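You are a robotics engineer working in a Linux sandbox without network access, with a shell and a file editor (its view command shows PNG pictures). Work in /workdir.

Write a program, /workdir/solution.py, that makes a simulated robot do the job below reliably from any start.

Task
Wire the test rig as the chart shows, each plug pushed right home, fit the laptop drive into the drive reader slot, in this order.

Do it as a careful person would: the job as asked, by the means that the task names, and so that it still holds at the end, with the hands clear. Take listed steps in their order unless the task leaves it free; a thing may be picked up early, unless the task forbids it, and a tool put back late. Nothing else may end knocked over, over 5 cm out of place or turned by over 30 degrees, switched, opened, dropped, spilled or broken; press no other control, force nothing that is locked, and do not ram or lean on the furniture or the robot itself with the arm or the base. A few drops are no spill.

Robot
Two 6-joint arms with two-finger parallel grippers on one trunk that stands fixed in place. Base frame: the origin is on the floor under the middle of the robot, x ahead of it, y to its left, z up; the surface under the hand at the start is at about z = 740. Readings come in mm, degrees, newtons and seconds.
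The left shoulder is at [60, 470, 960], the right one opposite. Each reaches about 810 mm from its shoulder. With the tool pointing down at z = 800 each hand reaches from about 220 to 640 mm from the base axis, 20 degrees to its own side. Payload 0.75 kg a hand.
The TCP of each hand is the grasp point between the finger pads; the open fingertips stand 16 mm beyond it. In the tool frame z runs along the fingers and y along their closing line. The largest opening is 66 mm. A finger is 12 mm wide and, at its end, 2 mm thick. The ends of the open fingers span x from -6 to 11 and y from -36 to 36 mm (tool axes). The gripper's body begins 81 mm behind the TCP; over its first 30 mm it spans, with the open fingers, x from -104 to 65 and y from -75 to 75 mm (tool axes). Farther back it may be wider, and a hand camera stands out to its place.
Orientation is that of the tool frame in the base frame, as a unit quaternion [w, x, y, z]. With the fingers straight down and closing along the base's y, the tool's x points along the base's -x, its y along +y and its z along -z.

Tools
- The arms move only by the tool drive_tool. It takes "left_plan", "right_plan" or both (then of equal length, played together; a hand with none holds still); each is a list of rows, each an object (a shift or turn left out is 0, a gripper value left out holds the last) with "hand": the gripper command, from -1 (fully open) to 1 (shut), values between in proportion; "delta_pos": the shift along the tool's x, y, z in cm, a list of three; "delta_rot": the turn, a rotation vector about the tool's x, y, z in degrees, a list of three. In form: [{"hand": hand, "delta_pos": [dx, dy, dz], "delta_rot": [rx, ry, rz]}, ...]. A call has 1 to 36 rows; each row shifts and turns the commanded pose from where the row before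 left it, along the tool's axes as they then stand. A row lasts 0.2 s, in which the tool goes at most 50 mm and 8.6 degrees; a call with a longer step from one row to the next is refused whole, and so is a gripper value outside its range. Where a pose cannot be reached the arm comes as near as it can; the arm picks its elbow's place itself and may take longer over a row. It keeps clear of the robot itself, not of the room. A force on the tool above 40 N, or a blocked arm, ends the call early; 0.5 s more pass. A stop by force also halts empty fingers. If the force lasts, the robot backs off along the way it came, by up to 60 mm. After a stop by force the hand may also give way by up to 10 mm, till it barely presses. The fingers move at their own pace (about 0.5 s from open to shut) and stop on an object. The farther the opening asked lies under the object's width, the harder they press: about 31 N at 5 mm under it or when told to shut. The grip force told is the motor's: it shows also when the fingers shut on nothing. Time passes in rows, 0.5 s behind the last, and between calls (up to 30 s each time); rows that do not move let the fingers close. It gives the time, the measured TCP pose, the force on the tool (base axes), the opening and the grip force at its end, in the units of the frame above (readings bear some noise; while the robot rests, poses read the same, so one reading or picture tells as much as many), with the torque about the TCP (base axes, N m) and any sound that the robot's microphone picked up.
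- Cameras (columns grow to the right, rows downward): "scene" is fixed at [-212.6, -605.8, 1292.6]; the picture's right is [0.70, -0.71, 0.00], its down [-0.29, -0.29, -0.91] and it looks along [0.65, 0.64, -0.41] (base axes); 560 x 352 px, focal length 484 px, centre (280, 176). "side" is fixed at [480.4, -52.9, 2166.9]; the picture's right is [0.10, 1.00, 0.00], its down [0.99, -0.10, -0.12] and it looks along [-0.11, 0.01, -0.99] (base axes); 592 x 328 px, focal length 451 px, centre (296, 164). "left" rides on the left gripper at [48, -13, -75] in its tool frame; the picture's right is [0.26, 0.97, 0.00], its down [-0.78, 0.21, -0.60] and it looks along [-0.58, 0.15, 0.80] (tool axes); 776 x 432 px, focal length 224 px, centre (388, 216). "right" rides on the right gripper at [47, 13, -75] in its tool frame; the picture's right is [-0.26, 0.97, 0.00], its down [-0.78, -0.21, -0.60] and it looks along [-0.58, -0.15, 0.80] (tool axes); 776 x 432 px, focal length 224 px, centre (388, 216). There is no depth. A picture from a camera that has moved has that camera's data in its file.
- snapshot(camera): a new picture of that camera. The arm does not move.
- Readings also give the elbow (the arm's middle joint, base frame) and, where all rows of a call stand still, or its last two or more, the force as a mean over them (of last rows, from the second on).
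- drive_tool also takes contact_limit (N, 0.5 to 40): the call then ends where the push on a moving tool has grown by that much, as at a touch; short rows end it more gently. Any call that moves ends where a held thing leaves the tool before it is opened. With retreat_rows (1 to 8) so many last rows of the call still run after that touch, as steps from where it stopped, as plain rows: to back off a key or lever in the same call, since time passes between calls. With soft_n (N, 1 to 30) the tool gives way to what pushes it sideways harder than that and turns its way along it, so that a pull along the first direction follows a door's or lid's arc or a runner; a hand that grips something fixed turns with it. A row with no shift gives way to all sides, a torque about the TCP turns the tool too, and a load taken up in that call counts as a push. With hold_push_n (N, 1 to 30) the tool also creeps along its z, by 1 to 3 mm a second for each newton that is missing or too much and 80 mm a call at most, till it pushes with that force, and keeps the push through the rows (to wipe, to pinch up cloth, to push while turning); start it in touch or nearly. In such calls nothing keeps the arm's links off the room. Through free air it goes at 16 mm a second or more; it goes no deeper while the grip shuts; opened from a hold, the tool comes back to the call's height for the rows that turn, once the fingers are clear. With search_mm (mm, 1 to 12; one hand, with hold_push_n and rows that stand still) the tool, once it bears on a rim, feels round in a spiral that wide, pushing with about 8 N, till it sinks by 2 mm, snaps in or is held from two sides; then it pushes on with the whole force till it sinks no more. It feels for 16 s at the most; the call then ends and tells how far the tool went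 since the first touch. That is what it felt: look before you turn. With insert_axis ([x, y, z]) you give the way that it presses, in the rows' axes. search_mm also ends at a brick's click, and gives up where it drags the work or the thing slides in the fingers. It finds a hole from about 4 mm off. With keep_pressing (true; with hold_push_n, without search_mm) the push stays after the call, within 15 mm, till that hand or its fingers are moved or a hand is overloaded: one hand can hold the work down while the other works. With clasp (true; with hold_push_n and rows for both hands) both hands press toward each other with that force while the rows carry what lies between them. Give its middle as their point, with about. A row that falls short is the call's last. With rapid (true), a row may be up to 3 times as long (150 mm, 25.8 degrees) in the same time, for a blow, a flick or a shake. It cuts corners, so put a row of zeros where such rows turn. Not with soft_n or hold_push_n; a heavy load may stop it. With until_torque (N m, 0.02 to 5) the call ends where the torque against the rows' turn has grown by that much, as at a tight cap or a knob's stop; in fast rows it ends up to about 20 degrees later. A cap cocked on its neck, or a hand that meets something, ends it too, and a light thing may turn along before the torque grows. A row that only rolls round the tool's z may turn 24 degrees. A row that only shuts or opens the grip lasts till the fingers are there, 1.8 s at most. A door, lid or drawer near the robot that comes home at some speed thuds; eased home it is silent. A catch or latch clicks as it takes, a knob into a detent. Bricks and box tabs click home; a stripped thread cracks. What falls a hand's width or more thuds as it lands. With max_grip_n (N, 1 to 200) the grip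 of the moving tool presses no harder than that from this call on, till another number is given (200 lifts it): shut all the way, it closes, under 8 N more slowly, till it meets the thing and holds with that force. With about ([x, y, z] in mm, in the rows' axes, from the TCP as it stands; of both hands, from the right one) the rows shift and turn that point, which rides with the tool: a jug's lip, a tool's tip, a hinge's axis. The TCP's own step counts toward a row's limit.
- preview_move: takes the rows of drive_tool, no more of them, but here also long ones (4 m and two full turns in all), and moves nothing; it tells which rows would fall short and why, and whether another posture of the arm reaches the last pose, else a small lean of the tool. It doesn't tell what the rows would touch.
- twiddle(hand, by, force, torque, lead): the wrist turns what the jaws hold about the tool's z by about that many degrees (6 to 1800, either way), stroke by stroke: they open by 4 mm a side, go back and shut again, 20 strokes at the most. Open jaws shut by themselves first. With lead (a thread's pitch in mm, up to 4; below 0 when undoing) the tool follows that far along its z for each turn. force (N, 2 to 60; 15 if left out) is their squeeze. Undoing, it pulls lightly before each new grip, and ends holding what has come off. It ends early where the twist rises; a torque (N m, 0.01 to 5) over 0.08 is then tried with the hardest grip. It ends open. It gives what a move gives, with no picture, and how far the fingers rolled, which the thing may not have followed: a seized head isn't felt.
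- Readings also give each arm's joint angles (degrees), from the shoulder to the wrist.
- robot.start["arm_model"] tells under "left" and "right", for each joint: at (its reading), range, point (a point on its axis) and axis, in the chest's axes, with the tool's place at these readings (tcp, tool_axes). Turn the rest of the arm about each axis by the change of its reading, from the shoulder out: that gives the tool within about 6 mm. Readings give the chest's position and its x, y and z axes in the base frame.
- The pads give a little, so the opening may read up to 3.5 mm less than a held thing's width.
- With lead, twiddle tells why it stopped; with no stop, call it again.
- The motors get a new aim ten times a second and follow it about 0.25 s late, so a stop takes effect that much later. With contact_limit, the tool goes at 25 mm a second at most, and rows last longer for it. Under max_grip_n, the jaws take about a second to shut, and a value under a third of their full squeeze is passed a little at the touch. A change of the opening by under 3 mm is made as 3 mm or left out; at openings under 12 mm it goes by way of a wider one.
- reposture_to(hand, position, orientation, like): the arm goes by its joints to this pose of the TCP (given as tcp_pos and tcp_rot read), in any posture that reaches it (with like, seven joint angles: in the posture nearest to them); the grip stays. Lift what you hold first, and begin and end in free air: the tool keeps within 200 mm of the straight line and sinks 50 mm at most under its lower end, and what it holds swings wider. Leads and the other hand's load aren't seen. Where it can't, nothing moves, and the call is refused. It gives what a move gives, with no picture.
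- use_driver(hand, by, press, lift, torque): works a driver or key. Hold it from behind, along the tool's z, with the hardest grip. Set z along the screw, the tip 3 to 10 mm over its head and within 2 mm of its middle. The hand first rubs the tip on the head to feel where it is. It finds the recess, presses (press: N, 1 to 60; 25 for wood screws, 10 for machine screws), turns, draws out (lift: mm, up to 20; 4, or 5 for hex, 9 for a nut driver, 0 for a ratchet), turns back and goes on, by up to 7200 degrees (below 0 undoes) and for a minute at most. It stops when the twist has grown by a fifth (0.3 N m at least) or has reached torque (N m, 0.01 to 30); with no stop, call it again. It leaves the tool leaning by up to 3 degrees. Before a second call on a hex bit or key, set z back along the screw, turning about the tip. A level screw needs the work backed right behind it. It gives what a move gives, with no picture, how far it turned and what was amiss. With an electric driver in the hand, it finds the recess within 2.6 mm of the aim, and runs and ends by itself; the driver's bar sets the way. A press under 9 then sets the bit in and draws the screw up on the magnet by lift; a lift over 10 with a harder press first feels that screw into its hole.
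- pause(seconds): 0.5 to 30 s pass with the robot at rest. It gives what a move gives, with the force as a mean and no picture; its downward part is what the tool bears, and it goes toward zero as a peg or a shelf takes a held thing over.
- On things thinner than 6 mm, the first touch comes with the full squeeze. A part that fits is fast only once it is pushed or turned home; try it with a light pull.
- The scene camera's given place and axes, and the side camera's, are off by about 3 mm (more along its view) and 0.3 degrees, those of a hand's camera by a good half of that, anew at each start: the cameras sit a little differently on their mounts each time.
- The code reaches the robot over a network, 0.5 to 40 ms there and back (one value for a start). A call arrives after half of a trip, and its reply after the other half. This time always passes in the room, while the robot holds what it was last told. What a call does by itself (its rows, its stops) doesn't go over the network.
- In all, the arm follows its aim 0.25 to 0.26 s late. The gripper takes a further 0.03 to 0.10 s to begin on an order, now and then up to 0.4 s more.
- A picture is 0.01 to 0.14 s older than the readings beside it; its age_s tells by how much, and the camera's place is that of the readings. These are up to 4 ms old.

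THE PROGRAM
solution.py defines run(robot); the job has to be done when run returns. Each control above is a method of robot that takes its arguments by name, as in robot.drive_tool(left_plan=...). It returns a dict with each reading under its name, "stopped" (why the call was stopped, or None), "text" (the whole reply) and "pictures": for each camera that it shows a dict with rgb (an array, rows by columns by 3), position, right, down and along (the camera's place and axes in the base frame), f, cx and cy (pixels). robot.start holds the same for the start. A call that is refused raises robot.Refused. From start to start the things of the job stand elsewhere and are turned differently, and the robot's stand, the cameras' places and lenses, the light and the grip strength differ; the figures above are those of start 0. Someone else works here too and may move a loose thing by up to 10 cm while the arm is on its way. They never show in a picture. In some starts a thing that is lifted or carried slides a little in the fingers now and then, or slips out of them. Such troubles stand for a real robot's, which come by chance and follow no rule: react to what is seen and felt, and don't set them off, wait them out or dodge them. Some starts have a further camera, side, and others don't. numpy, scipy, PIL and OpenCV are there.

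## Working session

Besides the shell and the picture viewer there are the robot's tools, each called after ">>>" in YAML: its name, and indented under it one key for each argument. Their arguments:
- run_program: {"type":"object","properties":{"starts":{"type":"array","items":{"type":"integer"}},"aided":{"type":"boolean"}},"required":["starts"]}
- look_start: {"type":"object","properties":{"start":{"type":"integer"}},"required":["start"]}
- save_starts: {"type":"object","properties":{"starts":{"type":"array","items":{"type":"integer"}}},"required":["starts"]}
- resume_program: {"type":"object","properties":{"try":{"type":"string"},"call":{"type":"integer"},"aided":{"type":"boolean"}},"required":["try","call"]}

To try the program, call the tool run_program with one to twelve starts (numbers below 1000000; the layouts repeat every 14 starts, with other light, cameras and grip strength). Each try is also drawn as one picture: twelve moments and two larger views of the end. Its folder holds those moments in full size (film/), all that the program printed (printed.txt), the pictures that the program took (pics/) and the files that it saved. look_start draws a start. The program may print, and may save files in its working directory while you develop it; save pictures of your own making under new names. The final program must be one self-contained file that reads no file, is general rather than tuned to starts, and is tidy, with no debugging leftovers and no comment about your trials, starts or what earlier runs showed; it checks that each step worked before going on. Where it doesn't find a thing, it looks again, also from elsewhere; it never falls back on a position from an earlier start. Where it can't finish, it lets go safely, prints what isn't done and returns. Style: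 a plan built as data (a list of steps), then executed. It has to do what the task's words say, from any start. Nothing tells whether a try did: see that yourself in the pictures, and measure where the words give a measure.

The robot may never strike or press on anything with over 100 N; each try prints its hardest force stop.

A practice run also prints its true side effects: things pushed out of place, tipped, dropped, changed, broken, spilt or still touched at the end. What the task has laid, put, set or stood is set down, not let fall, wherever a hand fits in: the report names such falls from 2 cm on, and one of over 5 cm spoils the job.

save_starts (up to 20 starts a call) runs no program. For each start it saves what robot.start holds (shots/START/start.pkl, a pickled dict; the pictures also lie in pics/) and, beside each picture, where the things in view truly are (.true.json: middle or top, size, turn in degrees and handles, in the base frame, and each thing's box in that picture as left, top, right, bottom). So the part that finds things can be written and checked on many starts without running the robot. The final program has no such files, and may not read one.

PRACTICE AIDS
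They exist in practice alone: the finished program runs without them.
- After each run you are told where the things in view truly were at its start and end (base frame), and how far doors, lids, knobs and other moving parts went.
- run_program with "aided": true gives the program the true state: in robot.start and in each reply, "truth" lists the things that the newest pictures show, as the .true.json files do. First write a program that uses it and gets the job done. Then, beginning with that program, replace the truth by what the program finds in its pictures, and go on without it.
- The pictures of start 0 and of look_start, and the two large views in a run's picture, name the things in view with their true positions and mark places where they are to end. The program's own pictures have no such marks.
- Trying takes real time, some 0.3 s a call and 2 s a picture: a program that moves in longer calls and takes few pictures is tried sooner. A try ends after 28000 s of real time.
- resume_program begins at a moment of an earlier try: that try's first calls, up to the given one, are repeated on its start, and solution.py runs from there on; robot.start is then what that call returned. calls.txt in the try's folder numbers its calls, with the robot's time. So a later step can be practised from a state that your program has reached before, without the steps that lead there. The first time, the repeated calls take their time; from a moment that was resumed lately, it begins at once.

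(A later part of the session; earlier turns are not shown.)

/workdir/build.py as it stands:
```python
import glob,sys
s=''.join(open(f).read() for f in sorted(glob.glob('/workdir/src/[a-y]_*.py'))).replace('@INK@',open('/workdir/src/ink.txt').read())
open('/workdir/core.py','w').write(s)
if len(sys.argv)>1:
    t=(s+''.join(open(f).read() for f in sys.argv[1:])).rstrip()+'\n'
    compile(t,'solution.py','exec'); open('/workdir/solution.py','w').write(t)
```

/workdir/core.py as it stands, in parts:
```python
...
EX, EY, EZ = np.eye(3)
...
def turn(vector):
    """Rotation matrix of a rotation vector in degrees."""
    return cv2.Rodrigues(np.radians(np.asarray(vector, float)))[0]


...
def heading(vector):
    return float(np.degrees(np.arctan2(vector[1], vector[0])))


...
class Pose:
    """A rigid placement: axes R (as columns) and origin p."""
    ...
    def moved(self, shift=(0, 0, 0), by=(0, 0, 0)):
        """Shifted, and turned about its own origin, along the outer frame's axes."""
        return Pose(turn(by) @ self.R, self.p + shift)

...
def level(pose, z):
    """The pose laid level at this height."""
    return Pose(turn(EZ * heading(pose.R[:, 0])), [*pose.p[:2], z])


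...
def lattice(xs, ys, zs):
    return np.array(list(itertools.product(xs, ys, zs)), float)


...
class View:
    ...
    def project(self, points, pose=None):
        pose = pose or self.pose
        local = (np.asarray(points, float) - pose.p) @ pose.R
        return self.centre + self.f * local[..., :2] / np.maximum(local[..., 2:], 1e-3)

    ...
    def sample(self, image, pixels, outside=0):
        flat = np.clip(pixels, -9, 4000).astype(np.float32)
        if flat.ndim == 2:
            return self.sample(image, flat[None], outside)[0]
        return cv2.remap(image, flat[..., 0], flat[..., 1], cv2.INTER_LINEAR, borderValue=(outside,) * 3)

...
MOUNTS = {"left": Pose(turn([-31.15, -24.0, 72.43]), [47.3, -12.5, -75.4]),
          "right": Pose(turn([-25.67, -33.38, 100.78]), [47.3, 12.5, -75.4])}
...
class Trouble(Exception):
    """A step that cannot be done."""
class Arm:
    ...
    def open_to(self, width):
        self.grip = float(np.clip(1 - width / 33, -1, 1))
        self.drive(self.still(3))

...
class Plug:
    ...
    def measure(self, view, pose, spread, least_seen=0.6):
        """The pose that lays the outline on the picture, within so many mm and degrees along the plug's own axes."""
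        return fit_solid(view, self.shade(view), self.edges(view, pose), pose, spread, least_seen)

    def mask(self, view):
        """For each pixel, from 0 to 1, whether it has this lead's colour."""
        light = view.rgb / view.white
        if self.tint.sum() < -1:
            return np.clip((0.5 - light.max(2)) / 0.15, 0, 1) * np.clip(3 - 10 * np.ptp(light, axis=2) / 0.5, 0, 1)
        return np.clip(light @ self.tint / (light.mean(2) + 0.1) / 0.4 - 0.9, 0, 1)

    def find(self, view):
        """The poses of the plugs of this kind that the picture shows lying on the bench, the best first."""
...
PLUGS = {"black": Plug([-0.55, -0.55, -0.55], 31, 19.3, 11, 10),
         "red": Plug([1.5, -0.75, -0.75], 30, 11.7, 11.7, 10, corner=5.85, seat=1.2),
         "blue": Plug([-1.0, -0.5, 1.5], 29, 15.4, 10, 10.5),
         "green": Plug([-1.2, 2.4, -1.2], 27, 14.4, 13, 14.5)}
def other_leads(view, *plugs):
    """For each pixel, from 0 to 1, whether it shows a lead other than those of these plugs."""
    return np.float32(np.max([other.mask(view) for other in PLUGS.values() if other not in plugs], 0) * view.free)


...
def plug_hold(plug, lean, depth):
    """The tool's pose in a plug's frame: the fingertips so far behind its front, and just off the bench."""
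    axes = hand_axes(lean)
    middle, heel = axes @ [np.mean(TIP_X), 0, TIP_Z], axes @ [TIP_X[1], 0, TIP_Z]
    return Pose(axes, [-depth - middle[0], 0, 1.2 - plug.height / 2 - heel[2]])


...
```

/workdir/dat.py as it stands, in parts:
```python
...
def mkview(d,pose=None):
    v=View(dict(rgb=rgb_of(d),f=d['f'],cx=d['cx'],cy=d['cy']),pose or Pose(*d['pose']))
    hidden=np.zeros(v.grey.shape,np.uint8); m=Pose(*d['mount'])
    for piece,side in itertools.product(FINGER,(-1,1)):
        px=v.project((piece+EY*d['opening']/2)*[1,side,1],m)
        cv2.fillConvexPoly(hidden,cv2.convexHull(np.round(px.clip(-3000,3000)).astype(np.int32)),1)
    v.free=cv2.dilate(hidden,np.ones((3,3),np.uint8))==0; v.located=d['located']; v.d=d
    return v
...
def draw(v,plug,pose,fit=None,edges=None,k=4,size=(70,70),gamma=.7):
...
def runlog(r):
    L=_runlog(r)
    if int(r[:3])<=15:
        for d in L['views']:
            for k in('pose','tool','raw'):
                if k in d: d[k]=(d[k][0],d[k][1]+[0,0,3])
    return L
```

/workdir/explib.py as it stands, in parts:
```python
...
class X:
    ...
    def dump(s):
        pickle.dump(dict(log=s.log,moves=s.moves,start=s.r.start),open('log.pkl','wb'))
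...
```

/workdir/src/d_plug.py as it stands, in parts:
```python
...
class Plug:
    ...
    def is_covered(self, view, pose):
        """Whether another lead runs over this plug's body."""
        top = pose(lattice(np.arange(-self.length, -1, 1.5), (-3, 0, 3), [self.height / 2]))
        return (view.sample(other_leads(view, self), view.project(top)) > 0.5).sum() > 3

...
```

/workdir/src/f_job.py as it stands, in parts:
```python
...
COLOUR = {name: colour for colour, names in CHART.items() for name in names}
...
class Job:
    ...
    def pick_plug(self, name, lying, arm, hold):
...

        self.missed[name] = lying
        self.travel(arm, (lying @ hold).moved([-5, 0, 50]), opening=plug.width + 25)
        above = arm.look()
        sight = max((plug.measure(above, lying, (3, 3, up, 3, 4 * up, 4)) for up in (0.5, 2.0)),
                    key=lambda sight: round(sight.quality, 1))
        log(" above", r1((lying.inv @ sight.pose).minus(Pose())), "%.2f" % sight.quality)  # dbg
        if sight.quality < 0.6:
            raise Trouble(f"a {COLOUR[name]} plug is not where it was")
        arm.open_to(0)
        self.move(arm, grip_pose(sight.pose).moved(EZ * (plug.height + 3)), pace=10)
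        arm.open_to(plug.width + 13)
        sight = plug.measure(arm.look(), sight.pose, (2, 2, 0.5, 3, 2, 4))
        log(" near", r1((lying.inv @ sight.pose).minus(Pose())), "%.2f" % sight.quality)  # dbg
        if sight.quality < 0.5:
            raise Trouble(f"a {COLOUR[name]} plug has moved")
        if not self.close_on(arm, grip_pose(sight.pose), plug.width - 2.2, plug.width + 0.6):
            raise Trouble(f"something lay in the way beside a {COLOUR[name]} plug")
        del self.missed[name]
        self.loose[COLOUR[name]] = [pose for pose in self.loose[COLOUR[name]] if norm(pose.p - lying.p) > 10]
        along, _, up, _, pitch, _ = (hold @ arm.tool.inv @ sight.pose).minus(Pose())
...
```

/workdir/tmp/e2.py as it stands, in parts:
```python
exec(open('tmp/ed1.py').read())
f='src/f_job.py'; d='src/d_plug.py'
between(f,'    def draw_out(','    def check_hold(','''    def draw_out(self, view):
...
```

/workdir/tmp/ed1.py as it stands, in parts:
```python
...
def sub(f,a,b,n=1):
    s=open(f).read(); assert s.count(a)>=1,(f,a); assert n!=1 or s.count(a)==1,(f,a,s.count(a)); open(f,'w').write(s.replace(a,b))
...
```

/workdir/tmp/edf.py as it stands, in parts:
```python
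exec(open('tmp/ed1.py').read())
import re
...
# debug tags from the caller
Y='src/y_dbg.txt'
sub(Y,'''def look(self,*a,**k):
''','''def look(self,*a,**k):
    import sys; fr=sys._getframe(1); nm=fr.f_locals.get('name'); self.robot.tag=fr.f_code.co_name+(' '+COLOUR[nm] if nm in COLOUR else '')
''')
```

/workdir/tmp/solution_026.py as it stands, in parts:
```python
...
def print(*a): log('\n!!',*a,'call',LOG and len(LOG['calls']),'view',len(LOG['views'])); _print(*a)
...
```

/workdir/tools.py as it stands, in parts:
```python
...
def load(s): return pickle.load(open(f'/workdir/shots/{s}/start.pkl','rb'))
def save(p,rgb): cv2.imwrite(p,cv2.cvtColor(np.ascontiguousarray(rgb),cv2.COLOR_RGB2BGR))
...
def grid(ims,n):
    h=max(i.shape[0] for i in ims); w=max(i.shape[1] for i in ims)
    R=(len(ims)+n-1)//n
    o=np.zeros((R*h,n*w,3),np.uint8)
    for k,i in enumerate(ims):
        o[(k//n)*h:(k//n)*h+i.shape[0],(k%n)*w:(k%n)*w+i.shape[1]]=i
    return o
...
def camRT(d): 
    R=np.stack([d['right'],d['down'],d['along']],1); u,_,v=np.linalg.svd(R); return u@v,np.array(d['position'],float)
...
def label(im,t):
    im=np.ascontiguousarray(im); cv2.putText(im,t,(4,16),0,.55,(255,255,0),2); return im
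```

View /workdir/tmp/f.png

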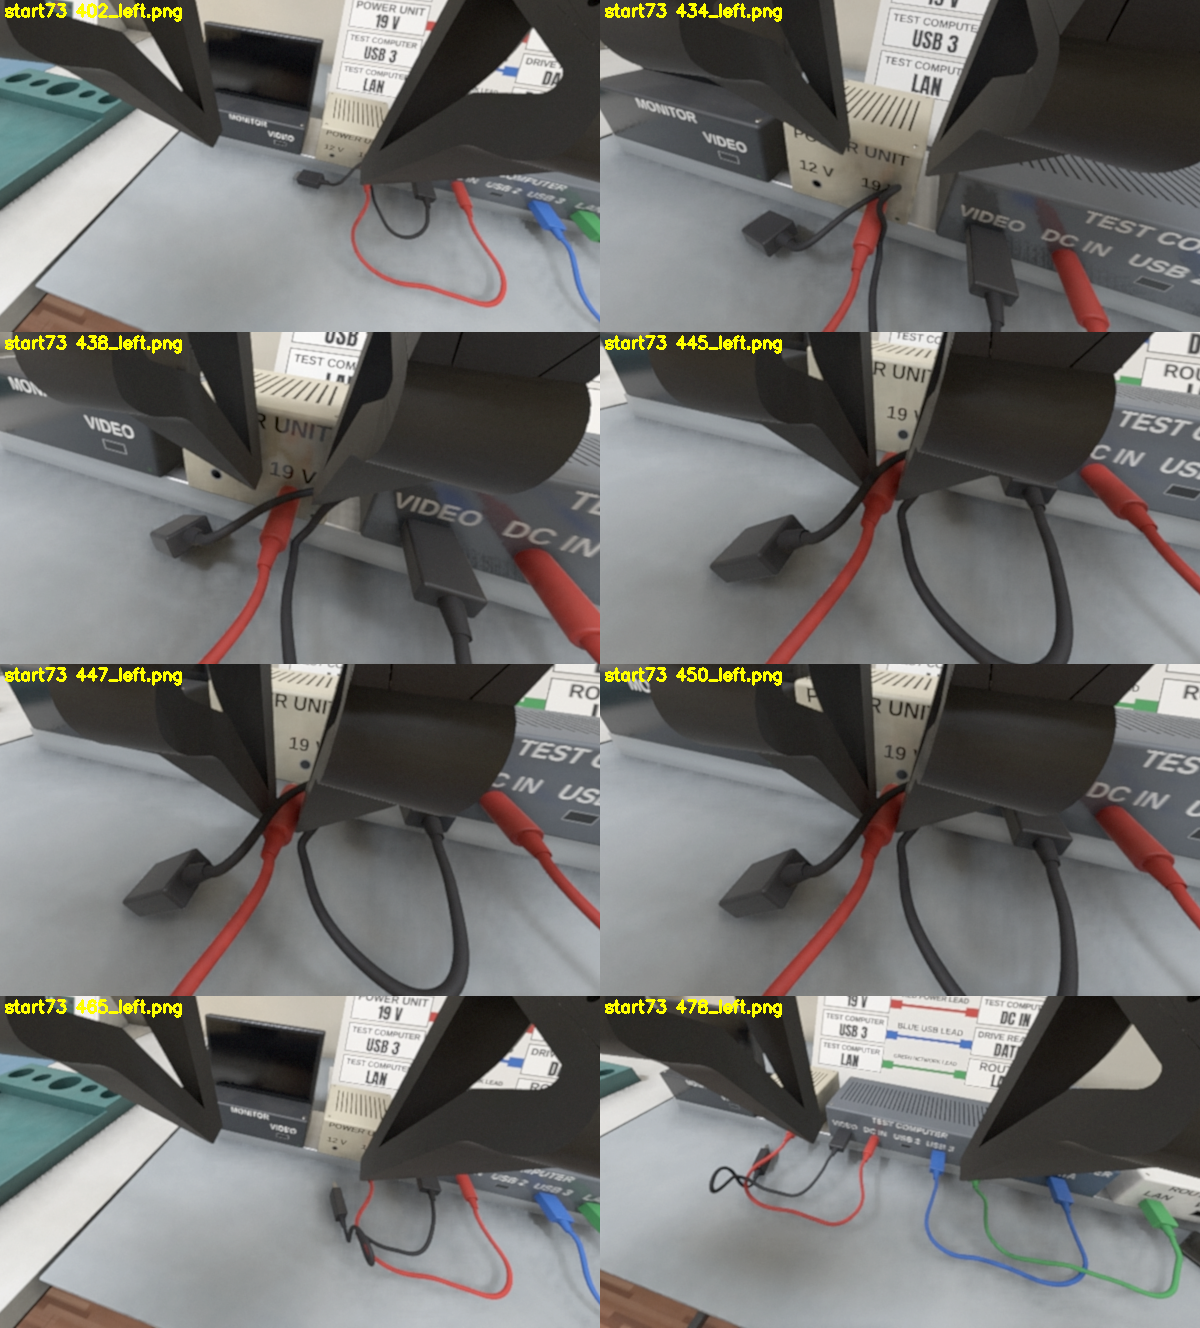

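```bash
cd /workdir && cat tools.py | head -60; cat dat.py; ls runs | awk -F_ '{print $1}' | sort | uniq -c | tail -12; df -h . | tail -1
```

```text
import pickle, json, numpy as np, cv2
def load(s): return pickle.load(open(f'/workdir/shots/{s}/start.pkl','rb'))
def save(p,rgb): cv2.imwrite(p,cv2.cvtColor(np.ascontiguousarray(rgb),cv2.COLOR_RGB2BGR))
def up(im,k): return cv2.resize(im,None,fx=k,fy=k,interpolation=cv2.INTER_CUBIC)
def grid(ims,n):
    h=max(i.shape[0] for i in ims); w=max(i.shape[1] for i in ims)
    R=(len(ims)+n-1)//n
    o=np.zeros((R*h,n*w,3),np.uint8)
    for k,i in enumerate(ims):
        o[(k//n)*h:(k//n)*h+i.shape[0],(k%n)*w:(k%n)*w+i.shape[1]]=i
    return o
from scipy.spatial.transform import Rotation as Rot
def camRT(d): 
    R=np.stack([d['right'],d['down'],d['along']],1); u,_,v=np.linalg.svd(R); return u@v,np.array(d['position'],float)
def proj(P,R,t,d):
    q=(np.asarray(P,float)-t)@R
    return np.stack([d['cx']-.5+d['f']*q[...,0]/q[...,2],d['cy']-.5+d['f']*q[...,1]/q[...,2]],-1),q[...,2]
def rect(d,R,t,X,y0,y1,z0,z1,res):
    ys=np.arange(y0,y1,-res); zs=np.arange(z1,z0,-res)
    Y,Z=np.meshgrid(ys,zs); uv,dep=proj(np.stack([np.full_like(Y,X),Y,Z],-1),R,t,d)
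    uv[dep<5]=-100
    return cv2.remap(d['rgb'],uv[...,0].astype('f'),uv[...,1].astype('f'),cv2.INTER_CUBIC)
def runlog(r): return pickle.load(open(f'/workdir/runs/{r}/log.pkl','rb'))
def scatter(panels,W=400,H=260,n=4):
    ims=[]
    for title,series in panels:
        im=np.full((H,W,3),255,'u1'); X=np.concatenate([s[0] for s in series]);Y=np.concatenate([s[1] for s in series])
        x0,x1,y0,y1=X.min(),X.max()+1e-9,Y.min(),Y.max()+1e-9
        fx=lambda x:int(10+(x-x0)/(x1-x0)*(W-20)); fy=lambda y:int(H-10-(y-y0)/(y1-y0)*(H-40))
        cv2.line(im,(fx(0),25),(fx(0),H),(200,200,200));cv2.line(im,(0,fy(0)),(W,fy(0)),(200,200,200))
        for k,(xs,ys) in enumerate(series):
            for a,b in zip(xs,ys): cv2.circle(im,(fx(a),fy(b)),2,[(255,0,0),(0,150,0),(0,0,255),(200,150,0),(200,0,200),(0,180,200)][k%6],-1)
        cv2.putText(im,f'{title} x[{x0:.2f},{x1:.2f}] y[{y0:.2f},{y1:.2f}]',(3,14),0,.42,(0,0,0)); cv2.rectangle(im,(0,0),(W-1,H-1),(0,0,0)); ims.append(im)
    return grid(ims,n)
def rgb_of(d): return cv2.imdecode(d['png'],1)
def label(im,t):
    im=np.ascontiguousarray(im); cv2.putText(im,t,(4,16),0,.55,(255,255,0),2); return im
from tools import *; import core; from core import *
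import glob
np.set_printoptions(suppress=True,linewidth=200,precision=2)
def mkview(d,pose=None):
    v=View(dict(rgb=rgb_of(d),f=d['f'],cx=d['cx'],cy=d['cy']),pose or Pose(*d['pose']))
    hidden=np.zeros(v.grey.shape,np.uint8); m=Pose(*d['mount'])
    for piece,side in itertools.product(FINGER,(-1,1)):
        px=v.project((piece+EY*d['opening']/2)*[1,side,1],m)
        cv2.fillConvexPoly(hidden,cv2.convexHull(np.round(px.clip(-3000,3000)).astype(np.int32)),1)
    v.free=cv2.dilate(hidden,np.ones((3,3),np.uint8))==0; v.located=d['located']; v.d=d
    return v
def things(L,truth=None):
    T={}
    for t in L['start']['truth']: T.setdefault(t['name'],[]).append(t)
    O=np.array([T['drive reader slot'][0]['top'][0]-44,T['drive reader slot'][0]['top'][1],739.7])
    if truth is not None:
        T={}
        for t in truth: T.setdefault(t['name'],[]).append(t)
    return T,O
RUNS13=['013_start112','013_start113','013_start100','013_start104','013_start107']
def draw(v,plug,pose,fit=None,edges=None,k=4,size=(70,70),gamma=.7):
    c=v.project(pose([-plug.length*.6,0,0])).astype(int); x0,y0=c[0]-size[0],c[1]-size[1]
    im=cv2.warpAffine(v.rgb,np.float32([[k,0,-k*x0],[0,k,-k*y0]]),(2*k*size[0],2*k*size[1]),flags=cv2.INTER_CUBIC)
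    im=np.ascontiguousarray((255*(im.clip(0,255)/255)**gamma).astype('u1'))
    e=plug.edges(v,pose) if edges is None else edges
    for i,p in enumerate(v.project(pose(e[:,0]))):
        f=1 if fit is None or len(fit.found)!=len(e) else fit.found[i]
        cv2.circle(im,tuple(np.round((p-[x0,y0])*k*8).astype(int)),10,(255,255,0) if f==1 else (255,0,255) if f==0 else (0,255,255),-1,cv2.LINE_AA,3)
    return im[::-1,::-1]

_runlog=runlog
def runlog(r):
    L=_runlog(r)
    if int(r[:3])<=15:
        for d in L['views']:
            for k in('pose','tool','raw'):
                if k in d: d[k]=(d[k][0],d[k][1]+[0,0,3])
    return L
      1 016
      1 017
      1 018
      6 019
      9 020
      8 021
      1 022
     12 023
      4 024
     12 025
     12 026
     12 027
/dev/vda        252G  9.4G   72G  12% /
```

```bash
cd /workdir && python build.py && cat > an50.py <<'EOF'
from dat import *
import re,pickle
# collect "above" views with their plug poses
out=[]
for r in sorted(glob.glob('runs/02[1-6]_*')):
    r=r.split('/')[-1]
    try: L=runlog(r)
    except Exception as e: print(r,e); continue
    V=L['views']
    for i,d in enumerate(V):
        if d['tag'] and d['tag'].endswith(' above') and d['tag'].split()[0] in PLUGS:
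            c=d['tag'].split()[0]; plug=PLUGS[c]; v=mkview(d)
            tool=Pose(*d['tool']); best=None
            lean=np.degrees(np.arcsin(np.hypot(tool.R[0,2],tool.R[1,2])))
            lean=min((25,15,35,6),key=lambda l:abs(l-lean))
            for depth in (13,17,10):
                g=tool.moved([5,0,-50])@plug_hold(plug,lean,depth).inv
                z=plug.height/2 if g.p[2]<20 else 38
                s=plug.measure(v,level(g,z),(3,3,1,3,4,4))
                if best is None or s.quality>best.quality: best=s
                if s.quality>.9: break
            out.append((r,i,c,d,(best.pose.R,best.pose.p),best.quality))
pickle.dump(out,open('tmp/above.pkl','wb')); print(len(out))
EOF
time python an50.py
```

```text
412
real	0m12.361s
user	0m21.809s
sys	0m1.620s
```

```bash
cd /workdir && cat > an51.py <<'EOF'
from dat import *
import pickle,json
A=pickle.load(open('tmp/above.pkl','rb'))
def pic(run,name,origin=(497.5,-195,740),opening=37):
    j=json.load(open(f'runs/{run}/pics/{name}.json')); R,t=camRT(j)
    im=cv2.imread(f'runs/{run}/pics/{name}.png')[...,::-1]
    m=MOUNTS[name.split('_')[1]]
    return dict(png=cv2.imencode('.png',im)[1],f=j['f'],cx=j['cx'],cy=j['cy'],pose=(R,t-origin),mount=(m.R,m.p),opening=opening,located=False)
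d=pic('027_start73','300_left'); v=mkview(d); plug=PLUGS['red']
m=plug.mask(v); 
f=plug.find(v); print([(p.p,heading(p.R[:,0])) for p in f])
if not f:
    best=max((plug.measure(v,Pose(turn(EZ*a),[x,y,5.85]),(4,4,2,3,4,6)) for a in (35,50,65) for x in range(-160,-100,10) for y in range(320,390,10)),key=lambda s:s.quality); f=[best.pose]; print(best.quality,best.pose.p)
A.append(('027_start73',300,'red',d,(f[0].R,f[0].p),1))
pickle.dump(A,open('tmp/above2.pkl','wb'))
rows=[]
for r,i,c,d,p,q in A:
    v=mkview(d); plug=PLUGS[c]; pose=Pose(*p); o=other_leads(v,plug)
    xs=np.arange(-plug.length,-1,1.5)
    top=pose(lattice(xs,(-3,0,3),[plug.height/2])); hit=(v.sample(o,v.project(top))>.5).reshape(-1,3)
    rows.append((hit.sum(),r,i,c,q,xs[hit.any(1)]))
for row in sorted(rows,key=lambda r:-r[0])[:30]: print(row)
ims=[]
for n,r,i,c,q,_ in sorted(rows,key=lambda r:-r[0])[:20]:
    if n==0: break
    a=[a for a in A if a[:2]==(r,i)][0]; v=mkview(a[3]); ims.append(label(draw(v,PLUGS[c],Pose(*a[4]),k=2,size=(60,60)),f'{r[:3]}{r[9:]} {i} n{n}'))
save('tmp/f.png',grid(ims,5))
EOF
python an51.py
```

```text
[(array([-127.63,  360.84,    5.83]), 59.80670317856)]
(np.int64(40), '021_start24', 77, 'green', np.float64(0.5), array([-27. , -25.5, -24. , -22.5, -21. , -19.5, -18. , -16.5, -15. , -13.5, -12. , -10.5,  -9. ,  -7.5,  -6. ]))
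(np.int64(38), '021_start24', 67, 'green', np.float64(0.5194805194805194), array([-27. , -25.5, -24. , -22.5, -21. , -19.5, -18. , -16.5, -15. , -13.5, -12. , -10.5,  -9. ,  -7.5]))
(np.int64(26), '021_start24', 75, 'green', np.float64(0.12857142857142856), array([-27. , -25.5, -24. , -22.5, -21. , -19.5, -18. , -16.5, -12. , -10.5,  -9. ,  -7.5,  -6. ,  -4.5,  -3. ,  -1.5]))
(np.int64(25), '021_start24', 147, 'green', np.float64(0.11428571428571428), array([-27. , -25.5, -24. , -22.5, -21. , -19.5, -18. , -16.5, -13.5, -12. , -10.5,  -9. ,  -7.5,  -6. ,  -4.5,  -3. ,  -1.5]))
(np.int64(24), '021_start24', 65, 'green', np.float64(0.15714285714285714), array([-27. , -25.5, -24. , -22.5, -21. , -19.5, -18. , -16.5, -12. , -10.5,  -9. ,  -7.5,  -6. ,  -4.5,  -3. ,  -1.5]))
(np.int64(22), '021_start24', 71, 'green', np.float64(0.12857142857142856), array([-27. , -25.5, -24. , -22.5, -21. , -19.5, -18. ,  -9. ,  -7.5,  -6. ,  -4.5,  -3. ,  -1.5]))
(np.int64(21), '021_start24', 69, 'green', np.float64(0.1388888888888889), array([-27. , -25.5, -24. , -22.5, -21. , -19.5, -18. , -16.5, -15. , -13.5, -12. , -10.5,  -9. ,  -7.5,  -6. ,  -4.5,  -3. ,  -1.5]))
(np.int64(21), '021_start24', 105, 'green', np.float64(0.14285714285714285), array([-27. , -25.5, -24. , -22.5, -21. , -19.5, -18. , -16.5, -12. , -10.5,  -9. ,  -7.5,  -6. ,  -4.5,  -3. ,  -1.5]))
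(np.int64(21), '021_start24', 133, 'green', np.float64(0.14285714285714285), array([-27. , -25.5, -24. , -22.5, -21. , -19.5, -18. , -16.5, -13.5, -12. , -10.5,  -9. ,  -7.5,  -6. ,  -4.5,  -3. ,  -1.5]))
(np.int64(20), '021_start24', 73, 'green', np.float64(0.14285714285714285), array([-27. , -25.5, -24. , -22.5, -21. , -19.5, -18. , -10.5,  -9. ,  -7.5,  -6. ,  -4.5,  -3. ,  -1.5]))
(np.int64(19), '021_start24', 91, 'green', np.float64(0.12857142857142856), array([-27. , -25.5, -24. , -22.5, -21. , -19.5, -18. , -16.5, -15. , -13.5, -12. , -10.5,  -9. ,  -7.5,  -6. ,  -4.5,  -3. ,  -1.5]))
(np.int64(18), '021_start24', 119, 'green', np.float64(0.13513513513513514), array([-27. , -25.5, -21. , -19.5, -18. , -16.5, -13.5, -12. , -10.5,  -9. ,  -7.5,  -6. ,  -4.5,  -3. ,  -1.5]))
(np.int64(15), '024_start46', 58, 'green', np.float64(0.875), array([-10.5,  -9. ,  -7.5,  -6. ,  -4.5,  -3. ,  -1.5]))
(np.int64(14), '023_start45', 22, 'blue', np.float64(0.8780487804878049), array([-15.5, -14. , -12.5, -11. ,  -9.5,  -8. ,  -6.5,  -5. ,  -3.5,  -2. ]))
(np.int64(14), '023_start46', 20, 'green', np.float64(0.8493150684931506), array([-9. , -7.5, -6. , -4.5, -3. , -1.5]))
(np.int64(11), '025_start41', 83, 'blue', np.float64(0.9078947368421053), array([-12.5, -11. ,  -9.5,  -8. ,  -6.5]))
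(np.int64(7), '026_start58', 19, 'blue', np.float64(0.7763157894736842), array([-29. , -27.5, -26. , -24.5, -23. , -21.5, -20. ]))
(np.int64(6), '023_start45', 49, 'red', np.float64(0.925), array([-9. , -7.5, -6. ]))
(np.int64(6), '027_start73', 300, 'red', 1, array([-12. , -10.5,  -9. ]))
(np.int64(5), '024_start44', 62, 'blue', np.float64(0.7215189873417721), array([-29. , -27.5, -26. , -24.5, -23. ]))
(np.int64(4), '023_start44', 20, 'blue', np.float64(0.7439024390243902), array([-29. , -27.5, -26. , -24.5]))
(np.int64(3), '025_start44', 20, 'blue', np.float64(0.7682926829268293), array([-29. , -27.5, -26. ]))
(np.int64(0), '021_start19', 14, 'green', np.float64(1.0), array([], dtype=float64))
(np.int64(0), '021_start19', 20, 'blue', np.float64(1.0), array([], dtype=float64))
(np.int64(0), '021_start19', 27, 'green', np.float64(0.8904109589041096), array([], dtype=float64))
(np.int64(0), '021_start19', 31, 'red', np.float64(1.0), array([], dtype=float64))
(np.int64(0), '021_start19', 37, 'black', np.float64(1.0), array([], dtype=float64))
(np.int64(0), '021_start19', 41, 'black', np.float64(1.0), array([], dtype=float64))
(np.int64(0), '021_start19', 47, 'red', np.float64(1.0), array([], dtype=float64))
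(np.int64(0), '021_start19', 57, 'black', np.float64(0.9759036144578314), array([], dtype=float64))
```

View /workdir/tmp/f.png

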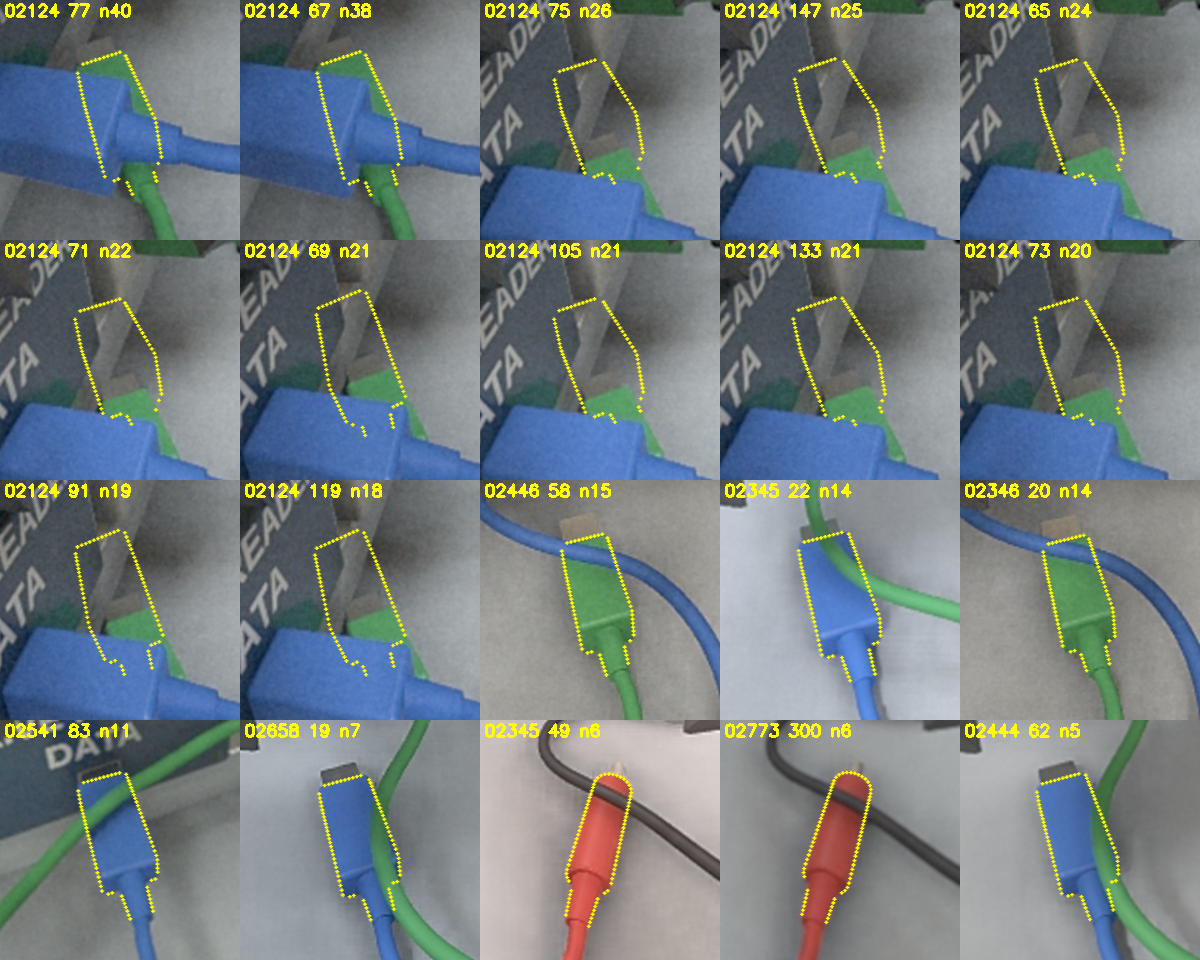

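```bash
cd /workdir && cp solution.py tmp/solution_027.py && cat > an52.py <<'EOF'
from dat import *
import pickle,json
A=pickle.load(open('tmp/above2.pkl','rb'))
rows=[]
for r,i,c,d,p,q in A:
    if q<.6: continue
    v=mkview(d); plug=PLUGS[c]; pose=Pose(*p); o=other_leads(v,plug)
    xs=np.arange(-plug.length,0)
    top=pose(lattice(xs,(-1,0,1),[plug.height/2])); hit=(v.sample(o,v.project(top))>.5).reshape(-1,3)
    if hit.sum(): print(hit.sum(),r,i,c,xs[hit.any(1)])
print('bench views')
for r in sorted(glob.glob('runs/02[356]_*')):
    r=r.split('/')[-1]; V=runlog(r)['views']
    for i,d in enumerate(V[:-1]):
        t=V[i+1]['tag'] or ''
        if d['tag']=='down' and (t.endswith(' above') or t=='tow'):
            v=mkview(d)
            for c in ([t.split()[0]] if t!='tow' else ['blue','green']):
                plug=PLUGS[c]; o=other_leads(v,plug)
                for pose in plug.find(v):
                    pose=level(pose,plug.height/2)
                    if abs(pose.p[1]-V[i+1]['tool'][1][1])>45: continue
                    a=(v.sample(o,v.project(pose(lattice(np.arange(-plug.length,-1,1.5),(-3,0,3),[plug.height/2]))))>.5).sum()
                    b=(v.sample(o,v.project(pose(lattice(np.arange(-plug.length,0),(-1,0,1),[plug.height/2]))))>.5).sum()
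                    if a or b: print(r,i,t,c,pose.p,a,b)
EOF
time python an52.py
```

```text
22 023_start45 22 blue [-11 -10  -9  -8  -7  -6  -5  -4  -3  -2  -1]
10 023_start45 49 red [-10  -9  -8  -7]
22 023_start46 20 green [-8 -7 -6 -5 -4 -3 -2 -1]
22 024_start46 58 green [-10  -9  -8  -7  -6  -5  -4  -3]
17 025_start41 83 blue [-12 -11 -10  -9  -8  -7]
9 027_start73 300 red [-11 -10  -9]
bench views
023_start41 19 blue above blue [-80.96 108.96   5.  ] 8 16
023_start45 21 blue above blue [-82.03 109.38   5.  ] 20 45
023_start45 48 red above red [-131.67  360.16    5.85] 5 6
023_start46 19 green above green [-53.5 -22.7   6.5] 13 18
025_start41 21 tow blue [-80.82 108.86   5.  ] 8 16
025_start45 21 tow blue [-82.02 109.42   5.  ] 20 34
025_start46 19 tow green [-53.65 -23.01   6.5 ] 12 18
025_start54 19 blue above blue [-88.65 114.29   5.  ] 2 2
025_start55 19 tow blue [-80.79 108.77   5.  ] 8 16
025_start59 19 tow blue [-82.14 109.59   5.  ] 20 33
026_start41 18 tow blue [-80.9 108.8   5. ] 8 15
026_start55 18 tow blue [-80.85 108.81   5.  ] 8 14
026_start60 18 tow green [-53.48 -22.84   6.5 ] 12 19
real	1m48.881s
user	2m42.209s
sys	0m1.381s
```

```bash
cd /workdir && cat > tmp/edg.py <<'EOF'
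exec(open('tmp/ed1.py').read())
D,F='src/d_plug.py','src/f_job.py'
sub(D,"lattice(np.arange(-self.length, -1, 1.5), (-3, 0, 3), [self.height / 2])","lattice(range(-self.length, 0), (-1, 0, 1), [self.height / 2])")
sub(F,'''            raise Trouble(f"a {COLOUR[name]} plug is not where it was")
        arm.open_to(0)
''','''            raise Trouble(f"a {COLOUR[name]} plug is not where it was")
        if self.attempts[name] < 4 and plug.is_covered(above, sight.pose):
            raise Trouble(f"a cable lies across a {COLOUR[name]} plug")
        arm.open_to(0)
''')
Y='src/y_dbg.txt'
sub(Y,"self.robot.tag=fr.f_code.co_name+(' '+COLOUR[nm] if nm in COLOUR else '')","self.robot.tag=(COLOUR[nm]+(' near' if 'above' in fr.f_locals else ' above')) if fr.f_code.co_name=='pick_plug' else {'look_down':'down','tow_clear':'tow'}.get(fr.f_code.co_name,fr.f_code.co_name)")
EOF
python tmp/edg.py && python build.py src/y_dbg.txt && python -c "import solution; print('ok')"; cat sm.py
```

```text
ok
# condensed logs: only the attempts in which something was unusual
import sys,re,glob
for f in sorted(sum((glob.glob(f'/workdir/runs/{a}*/log.txt') for a in sys.argv[1:] if a!='-a'),[])):
    t=open(f).read().replace(', ',',')
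    head,*parts=re.split(r'\n(?===)',t)
    order=[]; out=[]
    for p in parts:
        m=re.match(r'== (\w+) (\S+)',p); order.append(m.group(1)[:3]+m.group(2))
        keep=[]
        for l in p.split('\n'):
            if l.startswith('  at'):
                pts=re.findall(r' (\d+) \[([-\d.]+),([-\d.]+),([-\d.]+)\] (\d+)',l)
                mm=re.search(r'> (\[.*?\])',l)
                l=(l[:l.index('>')] if '>' in l else l)+(mm.group(1) if mm else '')+' '+' '.join(f'{p[1]}/{p[4]}' for p in pts)+(' snap' if 'snap' in l else ' NOSNAP')+(' STOP' if 'STOP' in l else '')
            if l.startswith('check') and float(l.split()[-2])>.6: continue
            if l.strip(): keep.append(l)
        main=[l for l in keep if not l.startswith(('check',' wide',' in slot',' drive',' held',' grip',' [','wired'))]
        odd=any(w in p for w in ('!!','NOSNAP','STOP',' tow',' hand over',' landed','reseat')) or any('NOSNAP' in l for l in keep) or '-a' in sys.argv
        if odd: out+=main
        out+=[l for l in keep if l.startswith(('check',' wide'))]
    dr=t[t.find('\n in slot'):] if '\n in slot' in t else ''
    print('#####',f.split('/')[-2],' '.join(order),'| drive grips',dr.count(' grip'),'lowerings',dr.count('\n [')+dr.count(' [0')*0,re.findall(r'in slot (\S+ \S+)',dr)[-1:],re.findall(r'wired.*',t))
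    for l in out: print(l[:330])
```

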